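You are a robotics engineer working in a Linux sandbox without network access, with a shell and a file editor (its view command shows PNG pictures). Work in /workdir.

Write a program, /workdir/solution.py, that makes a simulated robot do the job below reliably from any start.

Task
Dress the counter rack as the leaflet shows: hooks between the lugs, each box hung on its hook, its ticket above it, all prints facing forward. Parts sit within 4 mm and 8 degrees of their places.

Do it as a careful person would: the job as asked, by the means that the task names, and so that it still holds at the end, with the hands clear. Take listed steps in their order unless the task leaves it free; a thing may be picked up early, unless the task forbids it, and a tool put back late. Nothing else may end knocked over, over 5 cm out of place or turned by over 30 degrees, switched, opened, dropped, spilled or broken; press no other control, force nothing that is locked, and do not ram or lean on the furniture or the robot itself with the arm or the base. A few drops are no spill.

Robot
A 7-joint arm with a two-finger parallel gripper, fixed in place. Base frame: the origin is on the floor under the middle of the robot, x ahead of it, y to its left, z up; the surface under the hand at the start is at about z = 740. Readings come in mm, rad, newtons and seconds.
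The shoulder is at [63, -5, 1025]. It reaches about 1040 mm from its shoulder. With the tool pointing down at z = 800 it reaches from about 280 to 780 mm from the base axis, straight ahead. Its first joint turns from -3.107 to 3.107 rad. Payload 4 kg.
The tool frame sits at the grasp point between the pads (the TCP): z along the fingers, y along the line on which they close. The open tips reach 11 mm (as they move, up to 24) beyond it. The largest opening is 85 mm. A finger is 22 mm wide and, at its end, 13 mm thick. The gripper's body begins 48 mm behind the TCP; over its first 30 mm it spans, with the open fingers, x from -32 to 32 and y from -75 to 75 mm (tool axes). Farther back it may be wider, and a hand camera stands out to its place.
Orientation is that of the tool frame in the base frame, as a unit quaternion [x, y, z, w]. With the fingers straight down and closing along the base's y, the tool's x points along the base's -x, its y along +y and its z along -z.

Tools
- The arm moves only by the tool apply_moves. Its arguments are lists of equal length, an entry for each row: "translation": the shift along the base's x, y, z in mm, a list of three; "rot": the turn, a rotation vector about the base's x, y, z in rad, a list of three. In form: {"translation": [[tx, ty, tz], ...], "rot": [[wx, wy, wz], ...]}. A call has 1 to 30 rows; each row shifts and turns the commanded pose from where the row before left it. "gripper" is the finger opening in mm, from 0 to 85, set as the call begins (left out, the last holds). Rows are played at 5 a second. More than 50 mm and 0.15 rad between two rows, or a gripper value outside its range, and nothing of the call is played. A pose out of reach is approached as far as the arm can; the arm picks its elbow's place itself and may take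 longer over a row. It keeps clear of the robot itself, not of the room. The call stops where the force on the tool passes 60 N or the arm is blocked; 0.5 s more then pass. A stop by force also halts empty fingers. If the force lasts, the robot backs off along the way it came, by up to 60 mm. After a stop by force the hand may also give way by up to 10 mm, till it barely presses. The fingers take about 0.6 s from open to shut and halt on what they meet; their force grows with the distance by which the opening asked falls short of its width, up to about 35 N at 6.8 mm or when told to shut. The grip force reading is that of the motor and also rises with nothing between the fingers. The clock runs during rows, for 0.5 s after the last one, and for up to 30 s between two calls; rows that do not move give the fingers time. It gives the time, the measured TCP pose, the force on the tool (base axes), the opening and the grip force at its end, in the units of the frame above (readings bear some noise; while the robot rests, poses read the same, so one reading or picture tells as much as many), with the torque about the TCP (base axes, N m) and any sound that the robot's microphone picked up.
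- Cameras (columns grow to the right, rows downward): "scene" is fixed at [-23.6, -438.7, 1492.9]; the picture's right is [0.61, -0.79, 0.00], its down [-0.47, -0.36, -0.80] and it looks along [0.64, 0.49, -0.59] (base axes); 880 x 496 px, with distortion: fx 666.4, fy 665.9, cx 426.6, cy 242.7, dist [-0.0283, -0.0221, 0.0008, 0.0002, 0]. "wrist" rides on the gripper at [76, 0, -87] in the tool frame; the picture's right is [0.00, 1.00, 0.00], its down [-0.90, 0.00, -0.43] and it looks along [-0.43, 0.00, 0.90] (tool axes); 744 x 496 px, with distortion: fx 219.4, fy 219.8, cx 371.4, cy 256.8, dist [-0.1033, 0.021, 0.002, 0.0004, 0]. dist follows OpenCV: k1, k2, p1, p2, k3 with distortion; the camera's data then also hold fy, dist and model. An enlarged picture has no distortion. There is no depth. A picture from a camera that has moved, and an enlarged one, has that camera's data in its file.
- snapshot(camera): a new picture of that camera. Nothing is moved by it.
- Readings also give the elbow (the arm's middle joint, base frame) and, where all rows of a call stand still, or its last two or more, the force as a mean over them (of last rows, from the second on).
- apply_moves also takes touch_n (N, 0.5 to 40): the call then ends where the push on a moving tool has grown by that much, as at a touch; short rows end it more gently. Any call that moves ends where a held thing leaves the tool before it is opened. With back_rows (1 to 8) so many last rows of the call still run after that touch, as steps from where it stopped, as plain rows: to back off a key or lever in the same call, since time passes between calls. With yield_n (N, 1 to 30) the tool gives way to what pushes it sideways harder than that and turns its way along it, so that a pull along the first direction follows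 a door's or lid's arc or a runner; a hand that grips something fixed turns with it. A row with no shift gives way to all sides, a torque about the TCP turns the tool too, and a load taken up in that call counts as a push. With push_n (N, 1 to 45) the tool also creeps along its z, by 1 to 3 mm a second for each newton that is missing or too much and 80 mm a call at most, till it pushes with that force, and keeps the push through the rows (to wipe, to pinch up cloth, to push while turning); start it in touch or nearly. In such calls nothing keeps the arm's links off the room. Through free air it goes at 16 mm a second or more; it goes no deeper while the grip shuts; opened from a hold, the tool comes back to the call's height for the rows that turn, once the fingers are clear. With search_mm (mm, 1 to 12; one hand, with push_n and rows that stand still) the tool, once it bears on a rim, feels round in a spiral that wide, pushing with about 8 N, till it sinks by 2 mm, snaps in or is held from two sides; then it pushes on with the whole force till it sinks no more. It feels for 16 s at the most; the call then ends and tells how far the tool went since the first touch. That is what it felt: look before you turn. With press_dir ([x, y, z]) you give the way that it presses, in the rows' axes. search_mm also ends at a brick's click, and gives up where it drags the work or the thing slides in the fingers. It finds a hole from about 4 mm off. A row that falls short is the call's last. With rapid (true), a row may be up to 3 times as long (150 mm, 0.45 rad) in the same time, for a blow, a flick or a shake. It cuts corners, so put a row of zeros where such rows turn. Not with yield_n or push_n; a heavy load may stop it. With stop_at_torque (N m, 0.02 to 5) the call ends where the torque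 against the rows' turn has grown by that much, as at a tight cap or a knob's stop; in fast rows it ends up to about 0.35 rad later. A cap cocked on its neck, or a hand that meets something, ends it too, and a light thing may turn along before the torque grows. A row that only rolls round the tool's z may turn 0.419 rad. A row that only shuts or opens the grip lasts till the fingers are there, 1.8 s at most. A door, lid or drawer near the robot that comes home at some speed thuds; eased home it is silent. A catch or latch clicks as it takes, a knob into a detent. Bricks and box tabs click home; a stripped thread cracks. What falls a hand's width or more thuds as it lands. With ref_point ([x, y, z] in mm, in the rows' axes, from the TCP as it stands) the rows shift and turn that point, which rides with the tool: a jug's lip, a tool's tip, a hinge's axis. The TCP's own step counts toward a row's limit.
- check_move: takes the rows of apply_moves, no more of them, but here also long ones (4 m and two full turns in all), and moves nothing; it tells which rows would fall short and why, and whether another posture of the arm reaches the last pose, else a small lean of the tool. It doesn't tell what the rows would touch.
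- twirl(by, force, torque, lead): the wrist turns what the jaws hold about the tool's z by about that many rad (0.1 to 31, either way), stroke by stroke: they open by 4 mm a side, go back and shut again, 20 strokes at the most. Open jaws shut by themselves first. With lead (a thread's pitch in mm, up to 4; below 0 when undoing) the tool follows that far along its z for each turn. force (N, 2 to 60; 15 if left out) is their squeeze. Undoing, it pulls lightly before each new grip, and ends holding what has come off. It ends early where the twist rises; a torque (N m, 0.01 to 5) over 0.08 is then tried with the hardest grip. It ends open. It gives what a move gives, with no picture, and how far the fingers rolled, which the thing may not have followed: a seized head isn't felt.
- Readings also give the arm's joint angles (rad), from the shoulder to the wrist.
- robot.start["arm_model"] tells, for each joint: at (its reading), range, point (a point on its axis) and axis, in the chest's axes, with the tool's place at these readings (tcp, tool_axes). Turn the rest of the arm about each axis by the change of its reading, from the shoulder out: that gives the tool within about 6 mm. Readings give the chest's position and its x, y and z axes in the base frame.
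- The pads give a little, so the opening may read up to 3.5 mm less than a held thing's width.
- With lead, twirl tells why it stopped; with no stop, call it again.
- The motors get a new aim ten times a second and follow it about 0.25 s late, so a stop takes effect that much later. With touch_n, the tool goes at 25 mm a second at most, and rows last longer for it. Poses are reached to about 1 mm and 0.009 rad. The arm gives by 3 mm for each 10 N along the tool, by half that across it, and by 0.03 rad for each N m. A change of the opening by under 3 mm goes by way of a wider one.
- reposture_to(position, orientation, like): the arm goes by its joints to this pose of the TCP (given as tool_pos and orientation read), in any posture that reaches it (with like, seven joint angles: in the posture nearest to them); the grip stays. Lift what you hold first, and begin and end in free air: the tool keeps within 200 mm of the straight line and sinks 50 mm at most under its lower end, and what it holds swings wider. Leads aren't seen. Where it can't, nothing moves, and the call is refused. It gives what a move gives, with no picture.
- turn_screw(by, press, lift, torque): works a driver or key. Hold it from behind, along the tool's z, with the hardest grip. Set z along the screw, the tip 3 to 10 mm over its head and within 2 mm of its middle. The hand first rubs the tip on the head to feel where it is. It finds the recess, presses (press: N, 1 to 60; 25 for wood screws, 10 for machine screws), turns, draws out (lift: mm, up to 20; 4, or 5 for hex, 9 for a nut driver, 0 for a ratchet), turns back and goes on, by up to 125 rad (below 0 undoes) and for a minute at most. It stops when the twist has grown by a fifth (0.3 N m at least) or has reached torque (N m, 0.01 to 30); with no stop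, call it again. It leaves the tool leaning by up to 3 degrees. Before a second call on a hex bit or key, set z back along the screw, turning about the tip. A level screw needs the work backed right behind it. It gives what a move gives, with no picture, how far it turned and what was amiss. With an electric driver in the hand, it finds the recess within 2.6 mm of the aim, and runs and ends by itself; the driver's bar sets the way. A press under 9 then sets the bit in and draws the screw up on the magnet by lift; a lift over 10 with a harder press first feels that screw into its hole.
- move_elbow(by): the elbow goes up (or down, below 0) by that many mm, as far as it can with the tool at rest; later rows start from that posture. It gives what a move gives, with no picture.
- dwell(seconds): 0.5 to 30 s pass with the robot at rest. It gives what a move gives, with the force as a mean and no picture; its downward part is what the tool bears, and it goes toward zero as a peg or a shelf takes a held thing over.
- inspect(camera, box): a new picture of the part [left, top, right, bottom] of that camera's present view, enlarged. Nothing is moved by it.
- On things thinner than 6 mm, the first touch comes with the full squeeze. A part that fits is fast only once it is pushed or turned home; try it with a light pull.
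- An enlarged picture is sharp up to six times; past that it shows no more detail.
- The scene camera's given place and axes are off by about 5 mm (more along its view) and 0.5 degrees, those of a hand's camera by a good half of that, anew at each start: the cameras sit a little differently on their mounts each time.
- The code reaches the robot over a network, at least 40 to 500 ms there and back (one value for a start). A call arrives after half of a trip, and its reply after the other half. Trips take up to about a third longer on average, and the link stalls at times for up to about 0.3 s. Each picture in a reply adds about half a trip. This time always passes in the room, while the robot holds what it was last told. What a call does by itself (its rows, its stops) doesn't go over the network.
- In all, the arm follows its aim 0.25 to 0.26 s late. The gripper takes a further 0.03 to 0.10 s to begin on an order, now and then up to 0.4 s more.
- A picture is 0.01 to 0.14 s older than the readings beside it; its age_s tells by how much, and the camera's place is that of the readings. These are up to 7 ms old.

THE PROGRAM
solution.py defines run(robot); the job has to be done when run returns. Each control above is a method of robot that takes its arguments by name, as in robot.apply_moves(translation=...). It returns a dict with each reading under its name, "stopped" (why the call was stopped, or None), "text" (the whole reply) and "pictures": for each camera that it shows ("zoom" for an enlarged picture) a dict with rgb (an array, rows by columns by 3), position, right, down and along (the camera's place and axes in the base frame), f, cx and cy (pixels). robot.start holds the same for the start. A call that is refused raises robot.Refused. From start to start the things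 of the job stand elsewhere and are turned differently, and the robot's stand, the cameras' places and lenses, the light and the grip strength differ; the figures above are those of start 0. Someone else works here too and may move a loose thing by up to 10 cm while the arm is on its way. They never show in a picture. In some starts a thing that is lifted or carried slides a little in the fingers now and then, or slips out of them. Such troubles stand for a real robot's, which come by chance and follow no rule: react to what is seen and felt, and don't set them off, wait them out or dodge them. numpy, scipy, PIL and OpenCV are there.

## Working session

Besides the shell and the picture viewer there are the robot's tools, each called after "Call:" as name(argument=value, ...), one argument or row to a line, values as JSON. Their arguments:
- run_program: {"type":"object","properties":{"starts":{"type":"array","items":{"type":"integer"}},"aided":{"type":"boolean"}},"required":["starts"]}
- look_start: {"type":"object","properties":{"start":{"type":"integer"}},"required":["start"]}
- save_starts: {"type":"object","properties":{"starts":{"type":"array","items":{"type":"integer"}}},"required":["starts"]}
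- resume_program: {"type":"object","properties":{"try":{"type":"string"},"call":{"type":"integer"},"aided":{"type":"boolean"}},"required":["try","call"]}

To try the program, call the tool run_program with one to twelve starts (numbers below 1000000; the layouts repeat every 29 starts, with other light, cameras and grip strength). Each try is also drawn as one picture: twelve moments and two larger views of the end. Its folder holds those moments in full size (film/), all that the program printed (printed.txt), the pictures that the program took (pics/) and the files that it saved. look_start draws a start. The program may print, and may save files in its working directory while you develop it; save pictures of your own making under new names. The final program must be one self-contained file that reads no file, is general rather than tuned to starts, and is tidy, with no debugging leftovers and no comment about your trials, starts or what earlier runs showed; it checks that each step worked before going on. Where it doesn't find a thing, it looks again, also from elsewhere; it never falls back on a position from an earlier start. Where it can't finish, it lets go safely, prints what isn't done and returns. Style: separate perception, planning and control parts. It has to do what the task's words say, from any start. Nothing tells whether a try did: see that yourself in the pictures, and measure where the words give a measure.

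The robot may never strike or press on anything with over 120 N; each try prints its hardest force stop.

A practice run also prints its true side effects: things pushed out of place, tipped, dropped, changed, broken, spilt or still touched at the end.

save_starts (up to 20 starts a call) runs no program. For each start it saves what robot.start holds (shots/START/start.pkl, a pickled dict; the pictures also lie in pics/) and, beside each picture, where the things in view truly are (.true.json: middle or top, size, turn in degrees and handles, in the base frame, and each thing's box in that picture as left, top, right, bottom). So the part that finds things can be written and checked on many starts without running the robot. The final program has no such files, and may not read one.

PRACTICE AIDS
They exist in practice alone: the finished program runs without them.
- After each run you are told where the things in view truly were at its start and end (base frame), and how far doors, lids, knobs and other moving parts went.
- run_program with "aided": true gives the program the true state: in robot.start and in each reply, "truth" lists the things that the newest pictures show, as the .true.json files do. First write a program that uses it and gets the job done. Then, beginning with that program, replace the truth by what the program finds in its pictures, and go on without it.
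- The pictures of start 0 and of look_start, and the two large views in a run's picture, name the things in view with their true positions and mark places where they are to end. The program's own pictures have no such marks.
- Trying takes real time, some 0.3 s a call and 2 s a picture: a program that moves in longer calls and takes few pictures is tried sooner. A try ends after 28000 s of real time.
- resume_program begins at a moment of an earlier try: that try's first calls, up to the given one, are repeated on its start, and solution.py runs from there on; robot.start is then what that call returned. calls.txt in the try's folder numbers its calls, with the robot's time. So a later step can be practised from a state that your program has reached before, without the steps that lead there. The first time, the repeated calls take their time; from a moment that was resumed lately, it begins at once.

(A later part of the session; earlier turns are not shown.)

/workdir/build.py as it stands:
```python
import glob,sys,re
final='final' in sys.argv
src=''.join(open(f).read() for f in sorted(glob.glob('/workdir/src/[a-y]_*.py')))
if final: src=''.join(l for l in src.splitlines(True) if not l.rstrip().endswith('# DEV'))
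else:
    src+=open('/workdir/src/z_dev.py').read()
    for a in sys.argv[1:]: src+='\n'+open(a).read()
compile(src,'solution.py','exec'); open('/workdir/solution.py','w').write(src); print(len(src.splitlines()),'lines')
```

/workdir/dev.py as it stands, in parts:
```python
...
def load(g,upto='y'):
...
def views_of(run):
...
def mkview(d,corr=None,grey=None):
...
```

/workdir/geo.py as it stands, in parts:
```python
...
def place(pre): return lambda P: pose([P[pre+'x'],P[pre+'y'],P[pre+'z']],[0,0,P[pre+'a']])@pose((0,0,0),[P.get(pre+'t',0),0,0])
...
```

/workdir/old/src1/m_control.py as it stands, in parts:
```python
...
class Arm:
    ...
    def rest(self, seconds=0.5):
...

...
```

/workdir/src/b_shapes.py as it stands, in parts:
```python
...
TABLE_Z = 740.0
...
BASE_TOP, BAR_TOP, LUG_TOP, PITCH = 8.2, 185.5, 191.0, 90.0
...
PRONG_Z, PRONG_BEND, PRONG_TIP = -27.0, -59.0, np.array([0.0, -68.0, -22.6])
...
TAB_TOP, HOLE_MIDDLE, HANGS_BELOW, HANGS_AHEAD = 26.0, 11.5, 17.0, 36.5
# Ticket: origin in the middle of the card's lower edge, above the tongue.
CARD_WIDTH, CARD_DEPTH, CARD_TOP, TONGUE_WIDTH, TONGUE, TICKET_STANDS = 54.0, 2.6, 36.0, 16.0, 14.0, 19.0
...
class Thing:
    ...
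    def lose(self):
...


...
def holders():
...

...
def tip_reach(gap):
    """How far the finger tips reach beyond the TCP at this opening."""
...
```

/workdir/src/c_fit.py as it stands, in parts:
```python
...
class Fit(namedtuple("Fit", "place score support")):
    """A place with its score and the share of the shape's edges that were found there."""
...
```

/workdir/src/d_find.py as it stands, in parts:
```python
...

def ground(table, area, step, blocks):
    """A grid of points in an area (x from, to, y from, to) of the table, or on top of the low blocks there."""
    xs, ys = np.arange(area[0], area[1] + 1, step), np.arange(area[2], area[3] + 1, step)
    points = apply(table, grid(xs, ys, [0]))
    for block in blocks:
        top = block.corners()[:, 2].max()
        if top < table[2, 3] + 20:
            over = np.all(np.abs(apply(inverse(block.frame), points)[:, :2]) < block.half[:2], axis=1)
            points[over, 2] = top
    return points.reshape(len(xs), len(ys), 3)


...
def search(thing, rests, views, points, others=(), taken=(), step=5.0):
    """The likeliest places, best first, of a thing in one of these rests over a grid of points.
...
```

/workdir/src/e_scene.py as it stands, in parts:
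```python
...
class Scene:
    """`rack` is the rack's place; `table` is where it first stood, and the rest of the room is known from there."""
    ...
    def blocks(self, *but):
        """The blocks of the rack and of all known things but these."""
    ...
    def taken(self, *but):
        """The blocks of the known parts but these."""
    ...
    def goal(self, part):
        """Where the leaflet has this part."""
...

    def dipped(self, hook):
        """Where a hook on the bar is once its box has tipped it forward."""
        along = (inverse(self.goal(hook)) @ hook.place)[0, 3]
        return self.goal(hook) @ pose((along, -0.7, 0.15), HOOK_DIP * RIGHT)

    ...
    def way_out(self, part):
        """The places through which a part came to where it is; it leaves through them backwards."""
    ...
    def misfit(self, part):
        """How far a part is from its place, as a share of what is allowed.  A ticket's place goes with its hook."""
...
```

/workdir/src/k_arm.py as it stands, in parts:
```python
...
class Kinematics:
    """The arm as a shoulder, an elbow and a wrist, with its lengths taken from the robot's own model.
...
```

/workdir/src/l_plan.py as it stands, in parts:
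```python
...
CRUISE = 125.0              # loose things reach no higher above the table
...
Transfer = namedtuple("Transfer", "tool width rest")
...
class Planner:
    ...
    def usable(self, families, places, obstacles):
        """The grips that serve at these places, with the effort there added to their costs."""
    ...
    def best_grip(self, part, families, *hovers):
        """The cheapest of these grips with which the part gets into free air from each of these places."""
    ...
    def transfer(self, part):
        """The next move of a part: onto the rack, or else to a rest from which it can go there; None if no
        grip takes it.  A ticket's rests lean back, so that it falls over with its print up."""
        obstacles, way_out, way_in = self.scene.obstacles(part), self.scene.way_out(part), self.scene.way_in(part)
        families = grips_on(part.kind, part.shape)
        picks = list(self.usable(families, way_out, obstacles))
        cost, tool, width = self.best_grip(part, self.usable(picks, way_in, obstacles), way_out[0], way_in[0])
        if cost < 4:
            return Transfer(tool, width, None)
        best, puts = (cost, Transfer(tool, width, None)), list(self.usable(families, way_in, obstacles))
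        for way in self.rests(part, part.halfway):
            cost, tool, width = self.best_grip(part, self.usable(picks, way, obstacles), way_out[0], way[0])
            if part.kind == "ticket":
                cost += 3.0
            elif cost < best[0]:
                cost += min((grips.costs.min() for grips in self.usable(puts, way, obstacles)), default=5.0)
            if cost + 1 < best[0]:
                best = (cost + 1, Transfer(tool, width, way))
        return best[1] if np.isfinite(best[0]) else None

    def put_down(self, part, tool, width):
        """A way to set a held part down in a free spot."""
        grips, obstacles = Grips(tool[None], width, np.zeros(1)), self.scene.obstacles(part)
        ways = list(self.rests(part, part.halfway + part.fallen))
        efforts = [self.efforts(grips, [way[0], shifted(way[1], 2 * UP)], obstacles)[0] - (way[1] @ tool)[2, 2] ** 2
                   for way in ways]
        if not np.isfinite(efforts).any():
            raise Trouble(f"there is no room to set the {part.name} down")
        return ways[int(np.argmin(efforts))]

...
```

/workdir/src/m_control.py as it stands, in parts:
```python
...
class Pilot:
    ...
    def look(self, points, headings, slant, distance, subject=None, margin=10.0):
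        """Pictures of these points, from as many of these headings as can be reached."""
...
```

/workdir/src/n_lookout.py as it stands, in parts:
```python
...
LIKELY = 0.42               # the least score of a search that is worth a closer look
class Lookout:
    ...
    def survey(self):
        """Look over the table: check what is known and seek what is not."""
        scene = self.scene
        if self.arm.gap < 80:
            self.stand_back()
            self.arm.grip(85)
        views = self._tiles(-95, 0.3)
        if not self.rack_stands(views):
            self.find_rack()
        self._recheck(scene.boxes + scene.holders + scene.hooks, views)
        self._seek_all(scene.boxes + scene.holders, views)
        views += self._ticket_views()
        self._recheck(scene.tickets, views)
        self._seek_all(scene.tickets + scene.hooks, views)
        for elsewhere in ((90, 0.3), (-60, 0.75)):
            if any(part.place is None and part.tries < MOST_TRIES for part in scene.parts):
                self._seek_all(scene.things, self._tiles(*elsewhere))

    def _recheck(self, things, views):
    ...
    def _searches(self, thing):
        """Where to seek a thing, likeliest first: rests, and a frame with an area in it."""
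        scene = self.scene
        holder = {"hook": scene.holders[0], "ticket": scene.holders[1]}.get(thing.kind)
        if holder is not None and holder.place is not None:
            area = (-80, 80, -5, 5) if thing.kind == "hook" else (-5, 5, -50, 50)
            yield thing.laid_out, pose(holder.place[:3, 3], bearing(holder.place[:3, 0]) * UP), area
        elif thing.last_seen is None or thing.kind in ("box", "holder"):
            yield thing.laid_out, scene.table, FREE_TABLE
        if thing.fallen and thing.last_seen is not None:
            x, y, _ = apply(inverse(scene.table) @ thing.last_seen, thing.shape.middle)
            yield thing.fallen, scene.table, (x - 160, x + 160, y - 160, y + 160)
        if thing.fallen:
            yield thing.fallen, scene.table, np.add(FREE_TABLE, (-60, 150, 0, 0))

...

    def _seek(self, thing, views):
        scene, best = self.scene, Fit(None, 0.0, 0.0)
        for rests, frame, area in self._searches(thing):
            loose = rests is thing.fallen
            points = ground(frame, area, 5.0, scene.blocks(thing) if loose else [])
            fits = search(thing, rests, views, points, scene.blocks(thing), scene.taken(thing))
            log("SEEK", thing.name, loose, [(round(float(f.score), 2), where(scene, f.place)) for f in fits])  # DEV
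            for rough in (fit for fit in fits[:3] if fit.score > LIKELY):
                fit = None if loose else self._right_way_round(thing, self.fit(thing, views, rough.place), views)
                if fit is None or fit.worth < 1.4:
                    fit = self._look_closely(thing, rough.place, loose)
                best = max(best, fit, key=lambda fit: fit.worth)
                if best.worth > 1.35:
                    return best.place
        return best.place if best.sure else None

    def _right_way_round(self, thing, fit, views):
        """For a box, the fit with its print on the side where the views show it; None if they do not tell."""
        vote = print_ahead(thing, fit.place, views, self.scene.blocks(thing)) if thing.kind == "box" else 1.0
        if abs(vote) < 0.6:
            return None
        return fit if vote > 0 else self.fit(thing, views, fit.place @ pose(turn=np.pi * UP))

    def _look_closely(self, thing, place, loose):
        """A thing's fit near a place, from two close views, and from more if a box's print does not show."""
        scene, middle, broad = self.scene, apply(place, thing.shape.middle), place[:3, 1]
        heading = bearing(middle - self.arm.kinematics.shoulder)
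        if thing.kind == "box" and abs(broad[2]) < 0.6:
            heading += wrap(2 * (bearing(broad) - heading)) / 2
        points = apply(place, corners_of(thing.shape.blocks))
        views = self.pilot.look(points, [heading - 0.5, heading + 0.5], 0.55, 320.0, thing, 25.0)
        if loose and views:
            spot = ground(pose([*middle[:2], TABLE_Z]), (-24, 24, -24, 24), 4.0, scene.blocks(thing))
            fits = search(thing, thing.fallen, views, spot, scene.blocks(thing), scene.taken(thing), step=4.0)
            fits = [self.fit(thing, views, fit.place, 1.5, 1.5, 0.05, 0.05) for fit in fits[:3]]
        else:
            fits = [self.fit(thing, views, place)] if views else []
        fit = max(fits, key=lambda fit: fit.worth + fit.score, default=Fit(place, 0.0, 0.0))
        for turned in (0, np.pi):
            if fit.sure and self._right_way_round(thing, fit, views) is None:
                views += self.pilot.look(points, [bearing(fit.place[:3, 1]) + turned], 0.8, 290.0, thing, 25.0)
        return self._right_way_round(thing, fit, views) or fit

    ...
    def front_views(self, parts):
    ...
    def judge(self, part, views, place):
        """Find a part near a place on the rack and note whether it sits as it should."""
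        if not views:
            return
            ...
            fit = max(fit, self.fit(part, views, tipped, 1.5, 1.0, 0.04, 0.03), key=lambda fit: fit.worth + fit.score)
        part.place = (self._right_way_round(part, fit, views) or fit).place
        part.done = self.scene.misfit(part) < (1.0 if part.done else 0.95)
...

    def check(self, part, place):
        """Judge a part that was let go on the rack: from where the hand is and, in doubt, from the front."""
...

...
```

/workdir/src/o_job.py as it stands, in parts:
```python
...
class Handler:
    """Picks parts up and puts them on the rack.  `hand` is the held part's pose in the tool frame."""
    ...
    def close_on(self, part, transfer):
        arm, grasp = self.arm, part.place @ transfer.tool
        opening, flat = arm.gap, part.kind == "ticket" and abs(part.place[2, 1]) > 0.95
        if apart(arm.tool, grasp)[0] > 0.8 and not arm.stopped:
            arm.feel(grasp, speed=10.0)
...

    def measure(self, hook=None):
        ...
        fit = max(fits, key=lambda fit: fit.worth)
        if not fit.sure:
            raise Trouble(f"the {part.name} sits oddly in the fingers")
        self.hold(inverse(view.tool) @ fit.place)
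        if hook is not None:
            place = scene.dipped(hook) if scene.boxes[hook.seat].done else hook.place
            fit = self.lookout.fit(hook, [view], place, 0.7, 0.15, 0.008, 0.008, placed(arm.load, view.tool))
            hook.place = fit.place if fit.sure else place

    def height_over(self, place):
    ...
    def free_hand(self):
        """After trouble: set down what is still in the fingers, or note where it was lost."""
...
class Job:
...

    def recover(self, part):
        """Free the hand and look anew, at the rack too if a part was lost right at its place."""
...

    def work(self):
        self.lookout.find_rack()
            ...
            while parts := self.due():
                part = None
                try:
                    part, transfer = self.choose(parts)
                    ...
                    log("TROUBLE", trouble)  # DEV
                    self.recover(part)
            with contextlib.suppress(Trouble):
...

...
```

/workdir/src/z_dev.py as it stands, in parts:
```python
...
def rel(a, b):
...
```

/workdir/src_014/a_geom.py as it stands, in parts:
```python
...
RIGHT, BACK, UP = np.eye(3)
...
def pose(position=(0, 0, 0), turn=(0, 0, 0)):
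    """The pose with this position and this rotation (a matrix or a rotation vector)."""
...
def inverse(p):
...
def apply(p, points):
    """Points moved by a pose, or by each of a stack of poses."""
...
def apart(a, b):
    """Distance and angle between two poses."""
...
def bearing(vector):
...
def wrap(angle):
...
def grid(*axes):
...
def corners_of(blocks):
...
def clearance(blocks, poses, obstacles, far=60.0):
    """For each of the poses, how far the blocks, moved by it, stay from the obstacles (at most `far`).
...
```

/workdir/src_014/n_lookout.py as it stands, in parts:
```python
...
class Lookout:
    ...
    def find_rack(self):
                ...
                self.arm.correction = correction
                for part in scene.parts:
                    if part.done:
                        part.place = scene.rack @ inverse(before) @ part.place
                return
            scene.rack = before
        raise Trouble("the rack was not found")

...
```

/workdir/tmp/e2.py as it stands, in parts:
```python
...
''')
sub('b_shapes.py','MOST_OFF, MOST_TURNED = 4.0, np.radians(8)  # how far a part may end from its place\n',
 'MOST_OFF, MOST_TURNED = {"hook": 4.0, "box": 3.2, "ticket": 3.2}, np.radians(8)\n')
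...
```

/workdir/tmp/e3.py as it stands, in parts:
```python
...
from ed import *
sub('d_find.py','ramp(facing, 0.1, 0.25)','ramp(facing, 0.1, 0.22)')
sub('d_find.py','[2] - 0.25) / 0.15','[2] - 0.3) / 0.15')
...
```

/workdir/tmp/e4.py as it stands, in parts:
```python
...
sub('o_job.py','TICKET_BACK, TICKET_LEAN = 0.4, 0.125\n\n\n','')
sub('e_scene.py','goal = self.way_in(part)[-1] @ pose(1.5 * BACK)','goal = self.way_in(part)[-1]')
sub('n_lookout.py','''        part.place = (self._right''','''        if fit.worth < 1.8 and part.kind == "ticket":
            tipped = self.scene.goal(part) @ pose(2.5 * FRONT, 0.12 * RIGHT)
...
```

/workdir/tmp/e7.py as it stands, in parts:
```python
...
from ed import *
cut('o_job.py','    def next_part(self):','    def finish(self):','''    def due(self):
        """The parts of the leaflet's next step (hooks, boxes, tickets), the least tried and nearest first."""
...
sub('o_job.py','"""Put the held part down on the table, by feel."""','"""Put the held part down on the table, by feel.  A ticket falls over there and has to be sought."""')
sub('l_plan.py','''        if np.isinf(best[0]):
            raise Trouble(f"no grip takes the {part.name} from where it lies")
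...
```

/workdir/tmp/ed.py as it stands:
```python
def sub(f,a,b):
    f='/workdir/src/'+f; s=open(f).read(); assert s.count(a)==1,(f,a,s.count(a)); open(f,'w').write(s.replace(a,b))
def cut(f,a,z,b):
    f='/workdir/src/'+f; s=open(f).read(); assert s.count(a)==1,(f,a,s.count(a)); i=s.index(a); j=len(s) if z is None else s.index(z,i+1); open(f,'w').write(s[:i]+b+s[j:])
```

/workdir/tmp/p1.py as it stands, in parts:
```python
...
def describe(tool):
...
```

View /workdir/tmp/m.jpg

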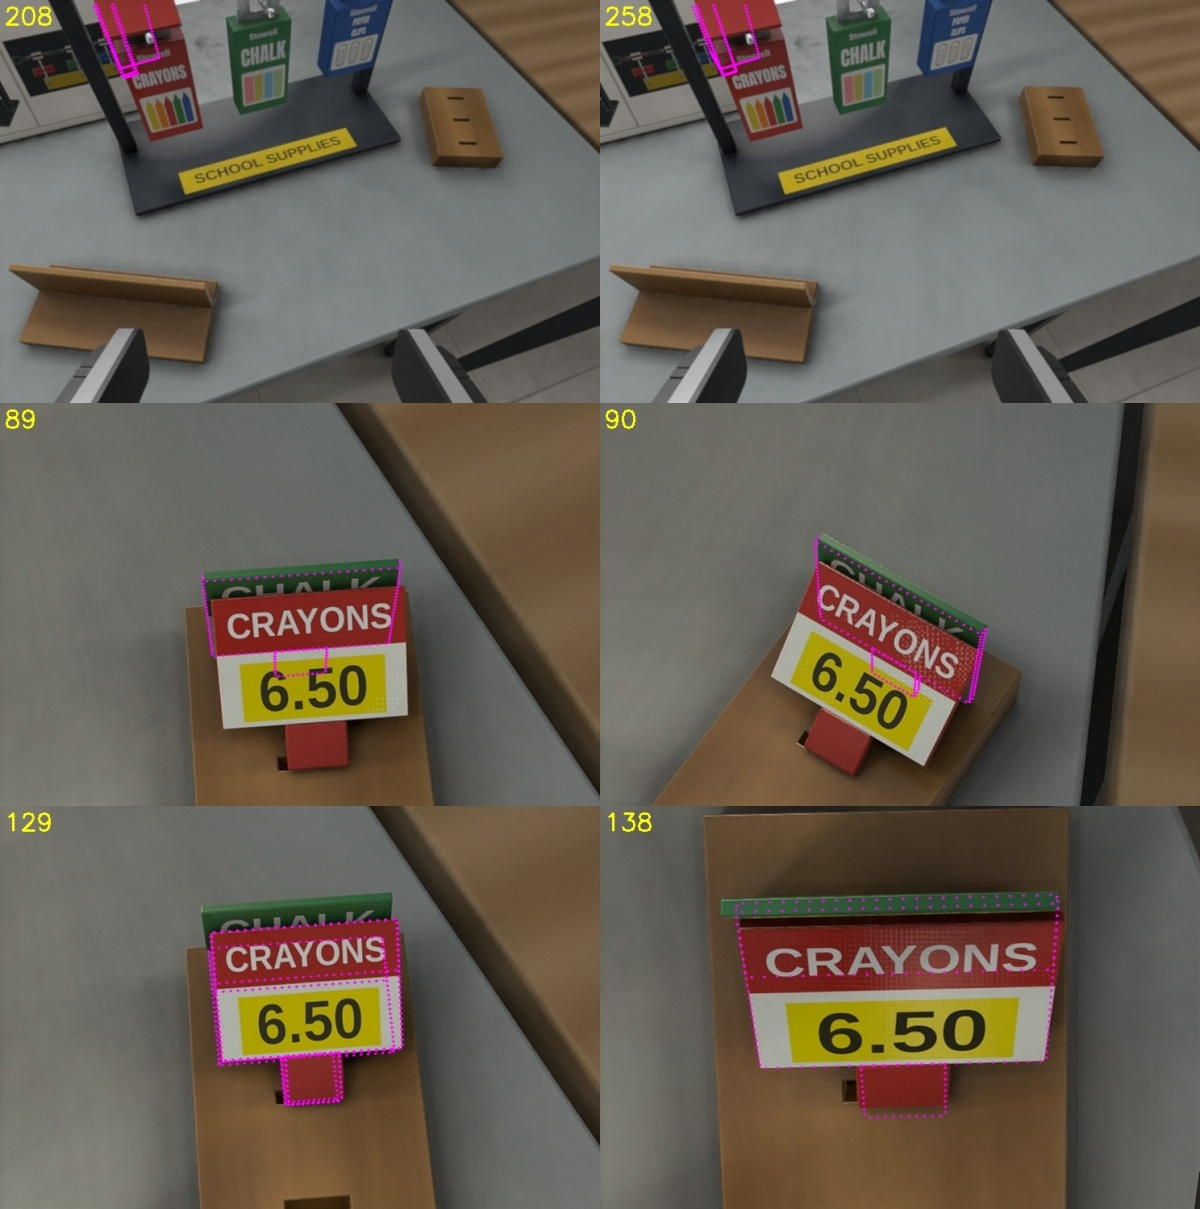

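```bash
cd /workdir && cp -r src src_023 && cat > tmp/e1.py <<'E'
from ed import *
cut('l_plan.py','''        best, puts = (cost, Transfer(tool, width, None))''','''    def put_down''','''        best, puts = (cost, Transfer(tool, width, None)), list(self.usable(families, way_in, obstacles))
        for rests in (part.halfway, part.fallen):
            for way in self.rests(part, rests):
                cost, tool, width = self.best_grip(part, self.usable(picks, way, obstacles), way_out[0], way[0])
                if part.kind == "ticket":
                    cost += 3.0
                elif cost < best[0]:
                    cost += min((grips.costs.min() for grips in self.usable(puts, way, obstacles)), default=5.0)
                if cost + 1 < best[0]:
                    best = (cost + 1, Transfer(tool, width, way))
            if np.isfinite(best[0]):
                return best[1]
        return None

''')
sub('d_find.py','''        if top < table[2, 3] + 20:''','''        if 0 < top - table[2, 3] < 20:''')
sub('d_find.py','''    """A grid of points in an area (x from, to, y from, to) of the table, or on top of the low blocks there."""''',
'''    """A grid of points in an area (x from, to, y from, to) of a level frame, or on top of the low blocks there."""''')
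sub('d_find.py','def ground(table, area, step, blocks):','def ground(frame, area, step, blocks):')
sub('d_find.py','points = apply(table, grid(xs, ys, [0]))','points = apply(frame, grid(xs, ys, [0]))')
sub('d_find.py','top - table[2, 3] < 20','top - frame[2, 3] < 20')
sub('n_lookout.py','''        self._recheck(scene.boxes + scene.holders + scene.hooks, views)
''','''        for part in scene.parts:
            if part.place is None and scene.lost_at_rack(part):
                self.judge(part, self.front_views([part]), scene.goal(part))
        self._recheck(scene.boxes + scene.holders + scene.hooks, views)
''')
sub('n_lookout.py','''        if thing.fallen and thing.last_seen is not None:
''','''        if thing.kind == "ticket" and scene.lost_at_rack(thing):
            yield thing.fallen, scene.rack @ pose((0, -HANGS_AHEAD, TAB_LEVEL)), (-120, 120, -25, 25)
        if thing.fallen and thing.last_seen is not None:
''')
cut('n_lookout.py','    def _seek(self, thing, views):','    def _right_way_round','''    def _seek(self, thing, views):
        scene, best = self.scene, Fit(None, 0.0, 0.0)
        for rests, frame, area in self._searches(thing):
            loose = rests is thing.fallen
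            fits = self._search(thing, rests, views, frame, area, 5.0)
            log("SEEK", thing.name, loose, [(round(float(f.score), 2), where(scene, f.place)) for f in fits])  # DEV
            for rough in (fit for fit in fits[:3] if fit.score > LIKELY):
                fit = None if loose else self._right_way_round(thing, self.fit(thing, views, rough.place), views)
                if fit is None or fit.worth < 1.4:
                    fit = self._look_closely(thing, rough.place, frame[2, 3] if loose else None)
                if fit.worth > 1.35:
                    return fit.place
                if fit.worth > max(best.worth, 1.25 if loose else 0.0):
                    best = fit
        return best.place if best.sure else None

    def _search(self, thing, rests, views, frame, area, step):
        others, on_table = self.scene.blocks(thing), frame[2, 3] < TABLE_Z + CRUISE
        points = ground(frame, area, step, others if rests is thing.fallen else [])
        return search(thing, rests, views, points, others, self.scene.taken(thing) if on_table else [], step)

    def _leaning_fit(self, thing, views, place):
        """The fit of a thing that may lean on something, followed for as long as it gets better."""
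        best = Fit(place, 0.0, 0.0)
        for lean in (0.05, 0.12, 0.12, 0.06):
            fit = self.fit(thing, views, best.place, 1.5, 1.5, lean, 0.05)
            if fit.worth < best.worth + 0.01 and lean > 0.1:
                break
            best = max(best, fit, key=lambda fit: fit.worth)
        return best

''')
cut('n_lookout.py','    def _look_closely(','        fit = max(fits, key=lambda fit: fit.worth + fit.score, default','''    def _look_closely(self, thing, place, floor):
        """A thing's fit near a place, from two close views, and from more if a box's print does not show.
        With the height of a floor, the thing may lie on that in any way."""
        middle, broad = apply(place, thing.shape.middle), place[:3, 1]
        heading = bearing(middle - self.arm.kinematics.shoulder)
        if thing.kind == "box" and abs(broad[2]) < 0.6:
            heading += wrap(2 * (bearing(broad) - heading)) / 2
        points = apply(place, corners_of(thing.shape.blocks))
        views = self.pilot.look(points, [heading - 0.5, heading + 0.5], 0.55, 320.0, thing, 25.0)
        if floor is not None and views:
            fits = self._search(thing, thing.fallen, views, pose([*middle[:2], floor]), (-24, 24, -24, 24), 4.0)
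            fits = [self._leaning_fit(thing, views, start) for start in [place] + [fit.place for fit in fits[:3]]]
        else:
            fits = [self.fit(thing, views, place)] if views else []
''')
cut('n_lookout.py','''        part.place = (self._right_way_round(part, fit, views) or fit).place''','    def check(self','''        if not fit.sure:
            log("  JUDGE", part.name, "not there")  # DEV
            return part.lose()
        part.place = (self._right_way_round(part, fit, views) or fit).place
        part.done = self.scene.misfit(part) < (1.0 if part.done else 0.95)
        log("  JUDGE", part.name, f"{fit.score:.2f} misfit {self.scene.misfit(part):.2f}", rel(self.scene.goal(part), part.place))  # DEV

''')
sub('e_scene.py','''    def dipped(self, hook):''','''    def lost_at_rack(self, part):
        """Whether a part was last seen so near its place that it may have fallen into it, or onto its box."""
        return part.last_seen is not None and apart(part.last_seen, self.goal(part))[0] < 150

    def dipped(self, hook):''')
sub('b_shapes.py','''# Ticket: origin''','''TAB_LEVEL = BAR_TOP + PRONG_Z - HANGS_BELOW + TAB_TOP - 2       # the height of a hanging box's top edge
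# Ticket: origin''')
cut('o_job.py','    def recover(self, part):','    def work(','''    def recover(self):
        """Free the hand and look anew."""
        with contextlib.suppress(Trouble):
            self.handler.free_hand()
        with contextlib.suppress(Trouble):
            self.lookout.survey()

''')
sub('o_job.py','''                part = None
                try:''','''                try:''')
sub('o_job.py','self.recover(part)','self.recover()')
sub('o_job.py','''        opening, flat = arm.gap, part.kind == "ticket" and abs(part.place[2, 1]) > 0.95
''','''        opening = arm.gap
        flat = part.kind == "ticket" and abs(part.place[2, 1]) > 0.95 and part.middle()[2] < TABLE_Z + 25
''')
E
cd tmp && python3 e1.py && cd .. && python3 build.py && python3 tmp/g1.py 60 | tail -12
cat > tmp/g2.py <<'E'
import sys; sys.path.insert(0,'/workdir')
from dev import *; load(globals(),'n')
from tmp.p1 import describe
log=print
def show(thing,views,fit,place,tag='fit'): print('   ',thing.name,f'{fit.score:.2f} {fit.support:.2f}',where(S,fit.place))
def where(S, place):
    p = inverse(S.rack) @ place
    return f"{p[:3,3].round(0)} yaw {np.degrees(bearing(p[:3,0])):.0f} down {-p[2,:3].round(2)}"
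def state(run,n,start):
    K=Kinematics(pickle.load(open(f'shots/{start}/start.pkl','rb')))
    V=views_of(run); d=V[n]
    S=Scene(); S.rack=S.table=d['rack']
    for t in S.things:
        t.place=d['places'][t.name]
        if t in S.parts and t.place is not None and apart(t.place,S.goal(t))[0]<25: t.done=True
    L=Lookout.__new__(Lookout); L.scene=S
    return S,L,V,Planner(K,S)
if __name__=='__main__':
    S,L,V,P=state('023_start21',76,21); part=S.tickets[0]
    views=[mkview(V[n]) for n in range(72,78)]
    t0=time.time()
    fits=L._search(part,part.fallen,views,S.rack @ pose((0, -HANGS_AHEAD, TAB_LEVEL)), (-120, 120, -25, 25),5.0)
    print([(round(float(f.score),2),where(S,f.place)) for f in fits],time.time()-t0)
    f=L._leaning_fit(part,views+[mkview(V[n]) for n in (70,71)],fits[0].place)
    print([t for t in V[70]['truth'] if 'ticket' in t['name']], apply(f.place,(0,0,11)))
    part.place=f.place; tr=P.transfer(part); print(describe(tr.tool),apply(tr.tool,(0,0,tip_reach(54))),tr.rest and where(S,tr.rest[-1]))
    S,L,V,P=state('023_start0',129,0); part=S.tickets[0]
    for ns in ((91,92),(125,126),(129,130)):
        views=[mkview(V[n]) for n in ns]; print(ns)
        fits=L._search(part,part.fallen,views,pose([*apply(S.rack,(292,55,0))[:2],740]),(-24,24,-24,24),4.0)
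        for f in fits[:3]: L._leaning_fit(part,views,f.place); print()
E
python3 tmp/g2.py
```

```text
1964 lines
y-23+ 24 z -0.37 strain inf room -85.0 appr -85.0 eff inf put 0.04
y-23- 24 z -0.37 strain inf room -85.0 appr -85.0 eff inf put 0.04
Transfer(tool=array([[-0.  ,  0.  , -1.  , 13.92],
       [ 0.  ,  1.  ,  0.  , -0.  ],
       [ 1.  ,  0.  , -0.  ,  0.  ],
       [ 0.  ,  0.  ,  0.  ,  1.  ]]), width=np.float64(14.8), rest=[array([[ -0.1 ,   0.99,  -0.1 , 344.33],
       [ -0.01,   0.1 ,   1.  , 341.84],
       [  1.  ,   0.1 ,  -0.  , 768.64],
       [  0.  ,   0.  ,   0.  ,   1.  ]]), array([[ -0.1 ,   0.99,  -0.1 , 344.33],
       [ -0.01,   0.1 ,   1.  , 341.84],
       [  1.  ,   0.1 ,  -0.  , 753.64],
       [  0.  ,   0.  ,   0.  ,   1.  ]])])
[(0.76, '[-91. -25. 166.] yaw -4 down [-0.04 -0.99 -0.11]'), (0.66, '[-91.  -6. 176.] yaw 178 down [0.04 0.97 0.24]'), (0.65, '[-83. -38. 171.] yaw -93 down [ 0.17 -0.98  0.11]'), (0.5, '[-79. -53. 165.] yaw -123 down [ 0.04 -1.    0.03]')] 5.707945823669434
    red ticket 0.84 0.66 [-92. -26. 167.] yaw -1 down [ 0.01 -1.    0.  ]
    red ticket 0.96 0.93 [-92. -27. 169.] yaw -1 down [ 0.01 -0.97  0.22]
    red ticket 0.96 0.93 [-92. -27. 169.] yaw -1 down [ 0.01 -0.97  0.23]
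[{'name': 'hook ticket', 'centre': [803.0, 187.0, 907.0], 'size': [54.0, 3.0, 50.0], 'yaw': -91.0, 'tilt': 106, 'foot_top_z': [898.0, 915.0]}, {'name': 'hook ticket', 'centre': [778.0, -142.0, 770.0], 'size': [54.0, 3.0, 50.0], 'yaw': -112.0, 'tilt': 4, 'foot_top_z': [745.0, 795.0]}, {'name': 'hook ticket', 'centre': [839.0, 5.0, 954.0], 'size': [54.0, 3.0, 50.0], 'yaw': -90.0, 'tilt': 3, 'foot_top_z': [929.0, 979.0]}] [802.11 187.32 906.89]
x+0+ [0. 0. 9.] [  67. -200.   13.] yaw 90 down [-0.    0.37 -0.93]
(91, 92)
    red ticket 0.69 0.56 [292.  46.  25.] yaw -19 down [ 0.15  0.97 -0.17]
    red ticket 0.69 0.56 [292.  46.  25.] yaw -19 down [ 0.15  0.97 -0.17]

    red ticket 0.65 0.55 [293.  47.  22.] yaw -30 down [-0.17  0.97 -0.17]
    red ticket 0.65 0.54 [293.  47.  22.] yaw -30 down [-0.16  0.97 -0.17]

    red ticket 0.59 0.78 [292.  46.  26.] yaw 155 down [ 0.03 -0.88 -0.47]
    red ticket 0.63 0.86 [292.  46.  26.] yaw 156 down [ 0.01 -0.8  -0.59]
    red ticket 0.63 0.86 [292.  46.  26.] yaw 156 down [ 0.01 -0.8  -0.6 ]

(125, 126)
    red ticket 0.69 0.58 [292.  48.  22.] yaw -15 down [ 0.28  0.94 -0.21]
    red ticket 0.75 0.67 [291.  51.  18.] yaw -11 down [ 0.37  0.81 -0.45]
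    red ticket 0.74 0.69 [291.  51.  18.] yaw -10 down [ 0.36  0.8  -0.48]
    red ticket 0.75 0.70 [291.  51.  18.] yaw -10 down [ 0.35  0.79 -0.5 ]

    red ticket 0.54 0.59 [306.  88.  22.] yaw -19 down [ 0.13 -0.85 -0.51]
    red ticket 0.54 0.60 [306.  89.  21.] yaw -20 down [ 0.12 -0.85 -0.51]

    red ticket 0.45 0.57 [292.  47.  22.] yaw 161 down [-0.16 -0.98 -0.12]
    red ticket 0.50 0.62 [291.  49.  22.] yaw 165 down [-0.33 -0.89 -0.32]
    red ticket 0.50 0.75 [291.  51.  19.] yaw 168 down [-0.32 -0.81 -0.5 ]
    red ticket 0.53 0.72 [292.  51.  19.] yaw 168 down [-0.28 -0.8  -0.53]

(129, 130)
    red ticket 0.75 0.64 [292.  48.  22.] yaw -15 down [ 0.29  0.88 -0.39]
    red ticket 0.76 0.63 [292.  49.  21.] yaw -14 down [ 0.29  0.85 -0.43]

    red ticket 0.57 0.73 [292.  46.  26.] yaw 154 down [ 0.07 -0.88 -0.47]
    red ticket 0.63 0.86 [292.  46.  26.] yaw 155 down [ 0.02 -0.81 -0.58]
    red ticket 0.62 0.86 [292.  46.  26.] yaw 155 down [ 0.01 -0.81 -0.58]

    red ticket 0.45 0.56 [292.  48.  22.] yaw 164 down [-0.28 -0.95 -0.13]
    red ticket 0.52 0.65 [291.  49.  21.] yaw 167 down [-0.34 -0.86 -0.37]
    red ticket 0.51 0.72 [291.  50.  19.] yaw 167 down [-0.32 -0.82 -0.47]
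    red ticket 0.52 0.73 [292.  51.  19.] yaw 168 down [-0.3  -0.8  -0.53]
```

```bash
cd /workdir && cat > tmp/e2.py <<'E'
from ed import *
sub('n_lookout.py','''            best = max(best, fit, key=lambda fit: fit.worth)
        return best

''','''            best = max(best, fit, key=lambda fit: fit.worth)
        if thing.kind == "ticket":
            turned_over = self.fit(thing, views, best.place @ pose(turn=np.pi * UP), 1.0, 1.0, 0.03, 0.03)
            best = max(best, turned_over, key=lambda fit: fit.worth + fit.score)
        return best

''')
E
cd tmp && python3 e2.py && cd .. && python3 tmp/g2.py | tail -32 | grep -B1 "^$" ; cat > tmp/x4a.py <<'E'
SALT='a'; DROPS=(1,1,1)
E
python3 build.py tmp/x4.py tmp/x4a.py
```

```text
    red ticket 0.49 0.78 [291.  51.  18.] yaw 170 down [-0.35 -0.79 -0.5 ]

--
    red ticket 0.35 0.51 [306.  88.  22.] yaw 161 down [-0.13  0.85 -0.51]

--
    red ticket 0.76 0.66 [291.  50.  19.] yaw -13 down [ 0.3   0.81 -0.5 ]

--
    red ticket 0.53 0.71 [292.  49.  22.] yaw 166 down [-0.29 -0.86 -0.41]

--
    red ticket 0.81 0.76 [292.  46.  26.] yaw -25 down [-0.02  0.81 -0.58]

--
    red ticket 0.76 0.62 [292.  50.  19.] yaw -13 down [ 0.29  0.8  -0.52]

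1992 lines
```

```bash
cd /workdir && cat > tmp/x5.py <<'E'
# development only: falsify what is believed about a thing's place, as if it had been moved
_plain_pick = Handler.pick
MOVE = {}
def _moved_pick(self, part, transfer):
    MOVE['n'] = MOVE.get('n', 0) + 1
    dice = MOVE.setdefault('dice', random.Random(str(self.arm.robot.start['tool_pos']) + SALT + 'm'))
    if MOVE.setdefault('at', dice.randint(1, 9)) == MOVE['n']:
        S = self.scene
        group = [part]
        holder = {'hook': S.holders[0], 'ticket': S.holders[1]}.get(part.kind)
        if holder is not None and holder.place is not None and np.linalg.norm(holder.middle() - part.middle()) < 110:
            group = [holder] + [p for p in S.parts if p.kind == part.kind and not p.done and p.place is not None]
        for _ in range(200):
            a, r, c = dice.uniform(0, 6.28), dice.uniform(15, 100), group[0].middle()
            by = pose(c + r * np.array([np.cos(a), np.sin(a), 0]), dice.uniform(-.4, .4) * UP) @ pose(-c)
            if clearance([b for g in group for b in g.blocks()], by[None], S.blocks(*group))[0] < 15: continue
            old = [g.place for g in group]
            for g in group: g.place = by @ g.place
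            new = self.planner.transfer(part)
            if new is not None and not new.rest and not transfer.rest:
                log('MOVED', [g.name for g in group], r); transfer = new; break
            for g, o in zip(group, old): g.place = o
    _plain_pick(self, part, transfer)
Handler.pick = _moved_pick
E
python3 build.py tmp/x4.py tmp/x4a.py tmp/x5.py
```

```text
2017 lines
```

Call:
run_program(
  starts=[9,21,14,17,24,28],
  aided=true,
)

```text
start 9: the program ran to its end; ended at 990 s after 444 calls; force stops 0; side effects: none; picture: runs/024_start9/film.png
truly, at the start (base frame, mm): display hook middle [171.0, 535.0, 787.0], turned -46.0 degrees; crayon box middle [494.0, 287.0, 797.0], turned -52.0 degrees; hook ticket middle [692.0, 375.0, 770.0], turned -71.0 degrees; display hook middle [208.0, 496.0, 787.0], turned -46.0 degrees; chalk box middle [334.0, 421.0, 793.0], turned -122.0 degrees; hook ticket middle [724.0, 386.0, 770.0], turned -71.0 degrees; display hook middle [246.0, 457.0, 787.0], turned -46.0 degrees; paper clip box middle [377.0, 378.0, 784.0], turned 89.0 degrees; hook ticket middle [656.0, 362.0, 770.0], turned -71.0 degrees
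truly, at the end (base frame, mm): display hook middle [434.0, 498.0, 915.0], turned -45.0 degrees; crayon box middle [494.0, 287.0, 797.0], turned -52.0 degrees; hook ticket middle [692.0, 374.0, 770.0], turned -71.0 degrees; display hook middle [296.0, 631.0, 779.0], turned 15.0 degrees; chalk box middle [430.0, 495.0, 853.0], turned -45.0 degrees; hook ticket middle [455.0, 519.0, 954.0], turned -45.0 degrees; display hook middle [499.0, 434.0, 915.0], turned -45.0 degrees; paper clip box middle [495.0, 430.0, 862.0], turned -45.0 degrees; hook ticket middle [519.0, 454.0, 954.0], turned -45.0 degrees; hook holder middle [223.0, 510.0, 768.0], turned -47.0 degrees; counter rack middle [441.0, 505.0, 835.0], turned -45.0 degrees
Looking again: the left hook is not as it was seen before
Looking again: a part slipped from the fingers
Looking again: out of sight or out of reach: left hook
Looking again: out of sight or out of reach: left hook
Looking again: out of sight or out of reach: left hook
Looking again: a part slipped from the fingers
Not done: left hook, red box, red ticket

start 21: the program ran to its end; ended at 1819 s after 841 calls; force stops 0; side effects: none; picture: runs/024_start21/film.png
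truly, at the start (base frame, mm): display hook middle [656.0, 338.0, 787.0], turned -117.0 degrees; crayon box middle [641.0, -4.0, 797.0], turned -71.0 degrees; hook ticket middle [747.0, -129.0, 770.0], turned -112.0 degrees; display hook middle [632.0, 289.0, 787.0], turned -117.0 degrees; chalk box middle [640.0, 113.0, 793.0], turned 179.0 degrees; hook ticket middle [778.0, -141.0, 770.0], turned -112.0 degrees; display hook middle [608.0, 241.0, 787.0], turned -117.0 degrees; paper clip box middle [702.0, 3.0, 784.0], turned -61.0 degrees; hook ticket middle [711.0, -114.0, 770.0], turned -112.0 degrees; ticket holder middle [746.0, -128.0, 749.0], turned -112.0 degrees
truly, at the end (base frame, mm): display hook middle [809.0, 5.0, 915.0], turned -90.0 degrees; crayon box middle [804.0, 187.0, 849.0], turned -90.0 degrees; hook ticket middle [719.0, 160.0, 741.0], turned -21.0 degrees; display hook middle [809.0, 186.0, 915.0], turned -90.0 degrees; chalk box middle [803.0, 95.0, 853.0], turned -90.0 degrees; hook ticket middle [838.0, 95.0, 954.0], turned -90.0 degrees; display hook middle [809.0, 95.0, 915.0], turned -90.0 degrees; paper clip box middle [804.0, 5.0, 862.0], turned -91.0 degrees; hook ticket middle [839.0, 5.0, 954.0], turned -90.0 degrees; hook holder middle [650.0, 280.0, 768.0], turned -117.0 degrees; counter rack middle [819.0, 95.0, 835.0], turned -90.0 degrees; ticket holder middle [747.0, -128.0, 749.0], turned -111.0 degrees
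Looking again: a part slipped from the fingers
Looking again: the right hook is not as it was seen before
Looking again: a move was cut short: None
Looking again: a part slipped from the fingers
Looking again: out of sight or out of reach: red ticket
Looking again: out of sight or out of reach: red ticket
Looking again: out of sight or out of reach: red ticket
Looking again: out of sight or out of reach: middle hook
Not done: red ticket

start 14: the program ran to its end; ended at 1205 s after 585 calls; force stops 0; side effects: none; picture: runs/024_start14/film.png
truly, at the start (base frame, mm): display hook middle [587.0, 422.0, 787.0], turned -108.0 degrees; crayon box middle [479.0, -82.0, 797.0], turned -87.0 degrees; hook ticket middle [676.0, -137.0, 770.0], turned -84.0 degrees; display hook middle [570.0, 371.0, 787.0], turned -108.0 degrees; chalk box middle [512.0, 143.0, 793.0], turned -96.0 degrees; hook ticket middle [710.0, -134.0, 770.0], turned -84.0 degrees; display hook middle [553.0, 320.0, 787.0], turned -108.0 degrees; paper clip box middle [582.0, -110.0, 784.0], turned -69.0 degrees; hook ticket middle [638.0, -142.0, 770.0], turned -84.0 degrees; pen carton middle [465.0, -395.0, 748.0], turned -6.0 degrees; ticket holder middle [675.0, -137.0, 749.0], turned -84.0 degrees
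truly, at the end (base frame, mm): display hook middle [659.0, 96.0, 915.0], turned -90.0 degrees; crayon box middle [655.0, 186.0, 849.0], turned -90.0 degrees; hook ticket middle [688.0, 185.0, 954.0], turned -90.0 degrees; display hook middle [643.0, -36.0, 761.0], turned -17.0 degrees; chalk box middle [590.0, 178.0, 765.0], turned 90.0 degrees; hook ticket middle [689.0, 95.0, 954.0], turned -90.0 degrees; display hook middle [659.0, 186.0, 915.0], turned -90.0 degrees; paper clip box middle [582.0, -110.0, 784.0], turned -69.0 degrees; hook ticket middle [638.0, -142.0, 770.0], turned -84.0 degrees; counter rack middle [668.0, 95.0, 835.0], turned -90.0 degrees
Looking again: a part slipped from the fingers
Looking again: out of sight or out of reach: right hook
Looking again: out of sight or out of reach: right hook
Looking again: out of sight or out of reach: right hook
Looking again: the green box is not as it was seen before
Looking again: a part slipped from the fingers
Looking again: out of sight or out of reach: green box
Looking again: out of sight or out of reach: green box
Looking again: out of sight or out of reach: green box
Not done: right hook, green box, blue box, blue ticket

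start 17: the program ran to its end; ended at 1359 s after 652 calls; force stops 0; side effects: none; picture: runs/024_start17/film.png
truly, at the start (base frame, mm): display hook middle [539.0, 478.0, 787.0], turned -69.0 degrees; crayon box middle [528.0, 14.0, 797.0], turned -94.0 degrees; hook ticket middle [680.0, -114.0, 770.0], turned -101.0 degrees; display hook middle [559.0, 428.0, 787.0], turned -69.0 degrees; chalk box middle [545.0, 288.0, 793.0], turned -98.0 degrees; hook ticket middle [713.0, -120.0, 770.0], turned -101.0 degrees; display hook middle [579.0, 377.0, 787.0], turned -69.0 degrees; paper clip box middle [538.0, 157.0, 784.0], turned -58.0 degrees; hook ticket middle [642.0, -106.0, 770.0], turned -101.0 degrees
truly, at the end (base frame, mm): display hook middle [659.0, 146.0, 915.0], turned -90.0 degrees; crayon box middle [655.0, 235.0, 849.0], turned -90.0 degrees; hook ticket middle [688.0, 235.0, 954.0], turned -90.0 degrees; display hook middle [659.0, 235.0, 915.0], turned -90.0 degrees; chalk box middle [656.0, 146.0, 853.0], turned -90.0 degrees; hook ticket middle [688.0, 145.0, 954.0], turned -90.0 degrees; display hook middle [659.0, 56.0, 915.0], turned -90.0 degrees; paper clip box middle [653.0, 56.0, 862.0], turned -90.0 degrees; hook ticket middle [688.0, 56.0, 954.0], turned -90.0 degrees; counter rack middle [669.0, 145.0, 835.0], turned -90.0 degrees
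Looking again: a part slipped from the fingers
Looking again: a part slipped from the fingers
Looking again: the red box is not as it was seen before
The rack is dressed.

start 24: the program ran to its end; ended at 2111 s after 901 calls; force stops 0; side effects: none; picture: runs/024_start24/film.png
truly, at the start (base frame, mm): display hook middle [479.0, 427.0, 787.0], turned -83.0 degrees; crayon box middle [462.0, -50.0, 797.0], turned -97.0 degrees; hook ticket middle [588.0, -78.0, 770.0], turned -77.0 degrees; display hook middle [485.0, 373.0, 787.0], turned -83.0 degrees; chalk box middle [537.0, 112.0, 793.0], turned 115.0 degrees; hook ticket middle [621.0, -70.0, 770.0], turned -77.0 degrees; display hook middle [492.0, 320.0, 787.0], turned -83.0 degrees; paper clip box middle [474.0, 58.0, 784.0], turned -81.0 degrees; hook ticket middle [551.0, -87.0, 770.0], turned -77.0 degrees
truly, at the end (base frame, mm): display hook middle [659.0, 55.0, 915.0], turned -90.0 degrees; crayon box middle [654.0, 234.0, 849.0], turned -89.0 degrees; hook ticket middle [688.0, 234.0, 954.0], turned -90.0 degrees; display hook middle [659.0, 234.0, 915.0], turned -90.0 degrees; chalk box middle [656.0, 146.0, 853.0], turned -90.0 degrees; hook ticket middle [652.0, 151.0, 749.0], turned -23.0 degrees; display hook middle [659.0, 146.0, 915.0], turned -90.0 degrees; paper clip box middle [654.0, 55.0, 862.0], turned -90.0 degrees; hook ticket middle [688.0, 55.0, 954.0], turned -90.0 degrees; counter rack middle [668.0, 145.0, 835.0], turned -90.0 degrees; hook holder middle [504.0, 376.0, 768.0], turned -82.0 degrees; ticket holder middle [587.0, -79.0, 749.0], turned -77.0 degrees
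Looking again: a part slipped from the fingers
Looking again: a part slipped from the fingers
Looking again: a part slipped from the fingers
Looking again: the green box is not as it was seen before
Looking again: a part slipped from the fingers
Looking again: a part slipped from the fingers
Looking again: a part slipped from the fingers
Looking again: out of sight or out of reach: green ticket
Looking again: a part slipped from the fingers
Looking again: out of sight or out of reach: green ticket
Not done: green ticket

start 28: the program ran to its end; ended at 2450 s after 1045 calls; force stops 0; side effects: none; picture: runs/024_start28/film.png
truly, at the start (base frame, mm): display hook middle [341.0, 310.0, 787.0], turned -61.0 degrees; crayon box middle [541.0, 92.0, 797.0], turned -40.0 degrees; hook ticket middle [731.0, 77.0, 770.0], turned -60.0 degrees; display hook middle [367.0, 263.0, 787.0], turned -61.0 degrees; chalk box middle [436.0, 132.0, 793.0], turned -123.0 degrees; hook ticket middle [760.0, 94.0, 770.0], turned -60.0 degrees; display hook middle [392.0, 215.0, 787.0], turned -61.0 degrees; paper clip box middle [484.0, 177.0, 784.0], turned -38.0 degrees; hook ticket middle [698.0, 57.0, 770.0], turned -60.0 degrees
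truly, at the end (base frame, mm): display hook middle [576.0, 285.0, 915.0], turned -45.0 degrees; crayon box middle [510.0, 346.0, 849.0], turned -45.0 degrees; hook ticket middle [235.0, 444.0, 741.0], turned -135.0 degrees; display hook middle [562.0, 310.0, 787.0], turned -52.0 degrees; chalk box middle [574.0, 282.0, 853.0], turned -45.0 degrees; hook ticket middle [597.0, 305.0, 954.0], turned -45.0 degrees; display hook middle [512.0, 349.0, 915.0], turned -45.0 degrees; paper clip box middle [483.0, 177.0, 784.0], turned -38.0 degrees; hook ticket middle [698.0, 57.0, 770.0], turned -60.0 degrees; hook holder middle [385.0, 273.0, 768.0], turned -61.0 degrees; counter rack middle [582.0, 292.0, 835.0], turned -45.0 degrees
Looking again: the left hook is not as it was seen before
Looking again: a part slipped from the fingers
Looking again: out of sight or out of reach: right hook
Looking again: out of sight or out of reach: right hook
Looking again: out of sight or out of reach: right hook
Looking again: a part slipped from the fingers
Looking again: a part slipped from the fingers
Not done: right hook, blue box, red ticket, blue ticket
```

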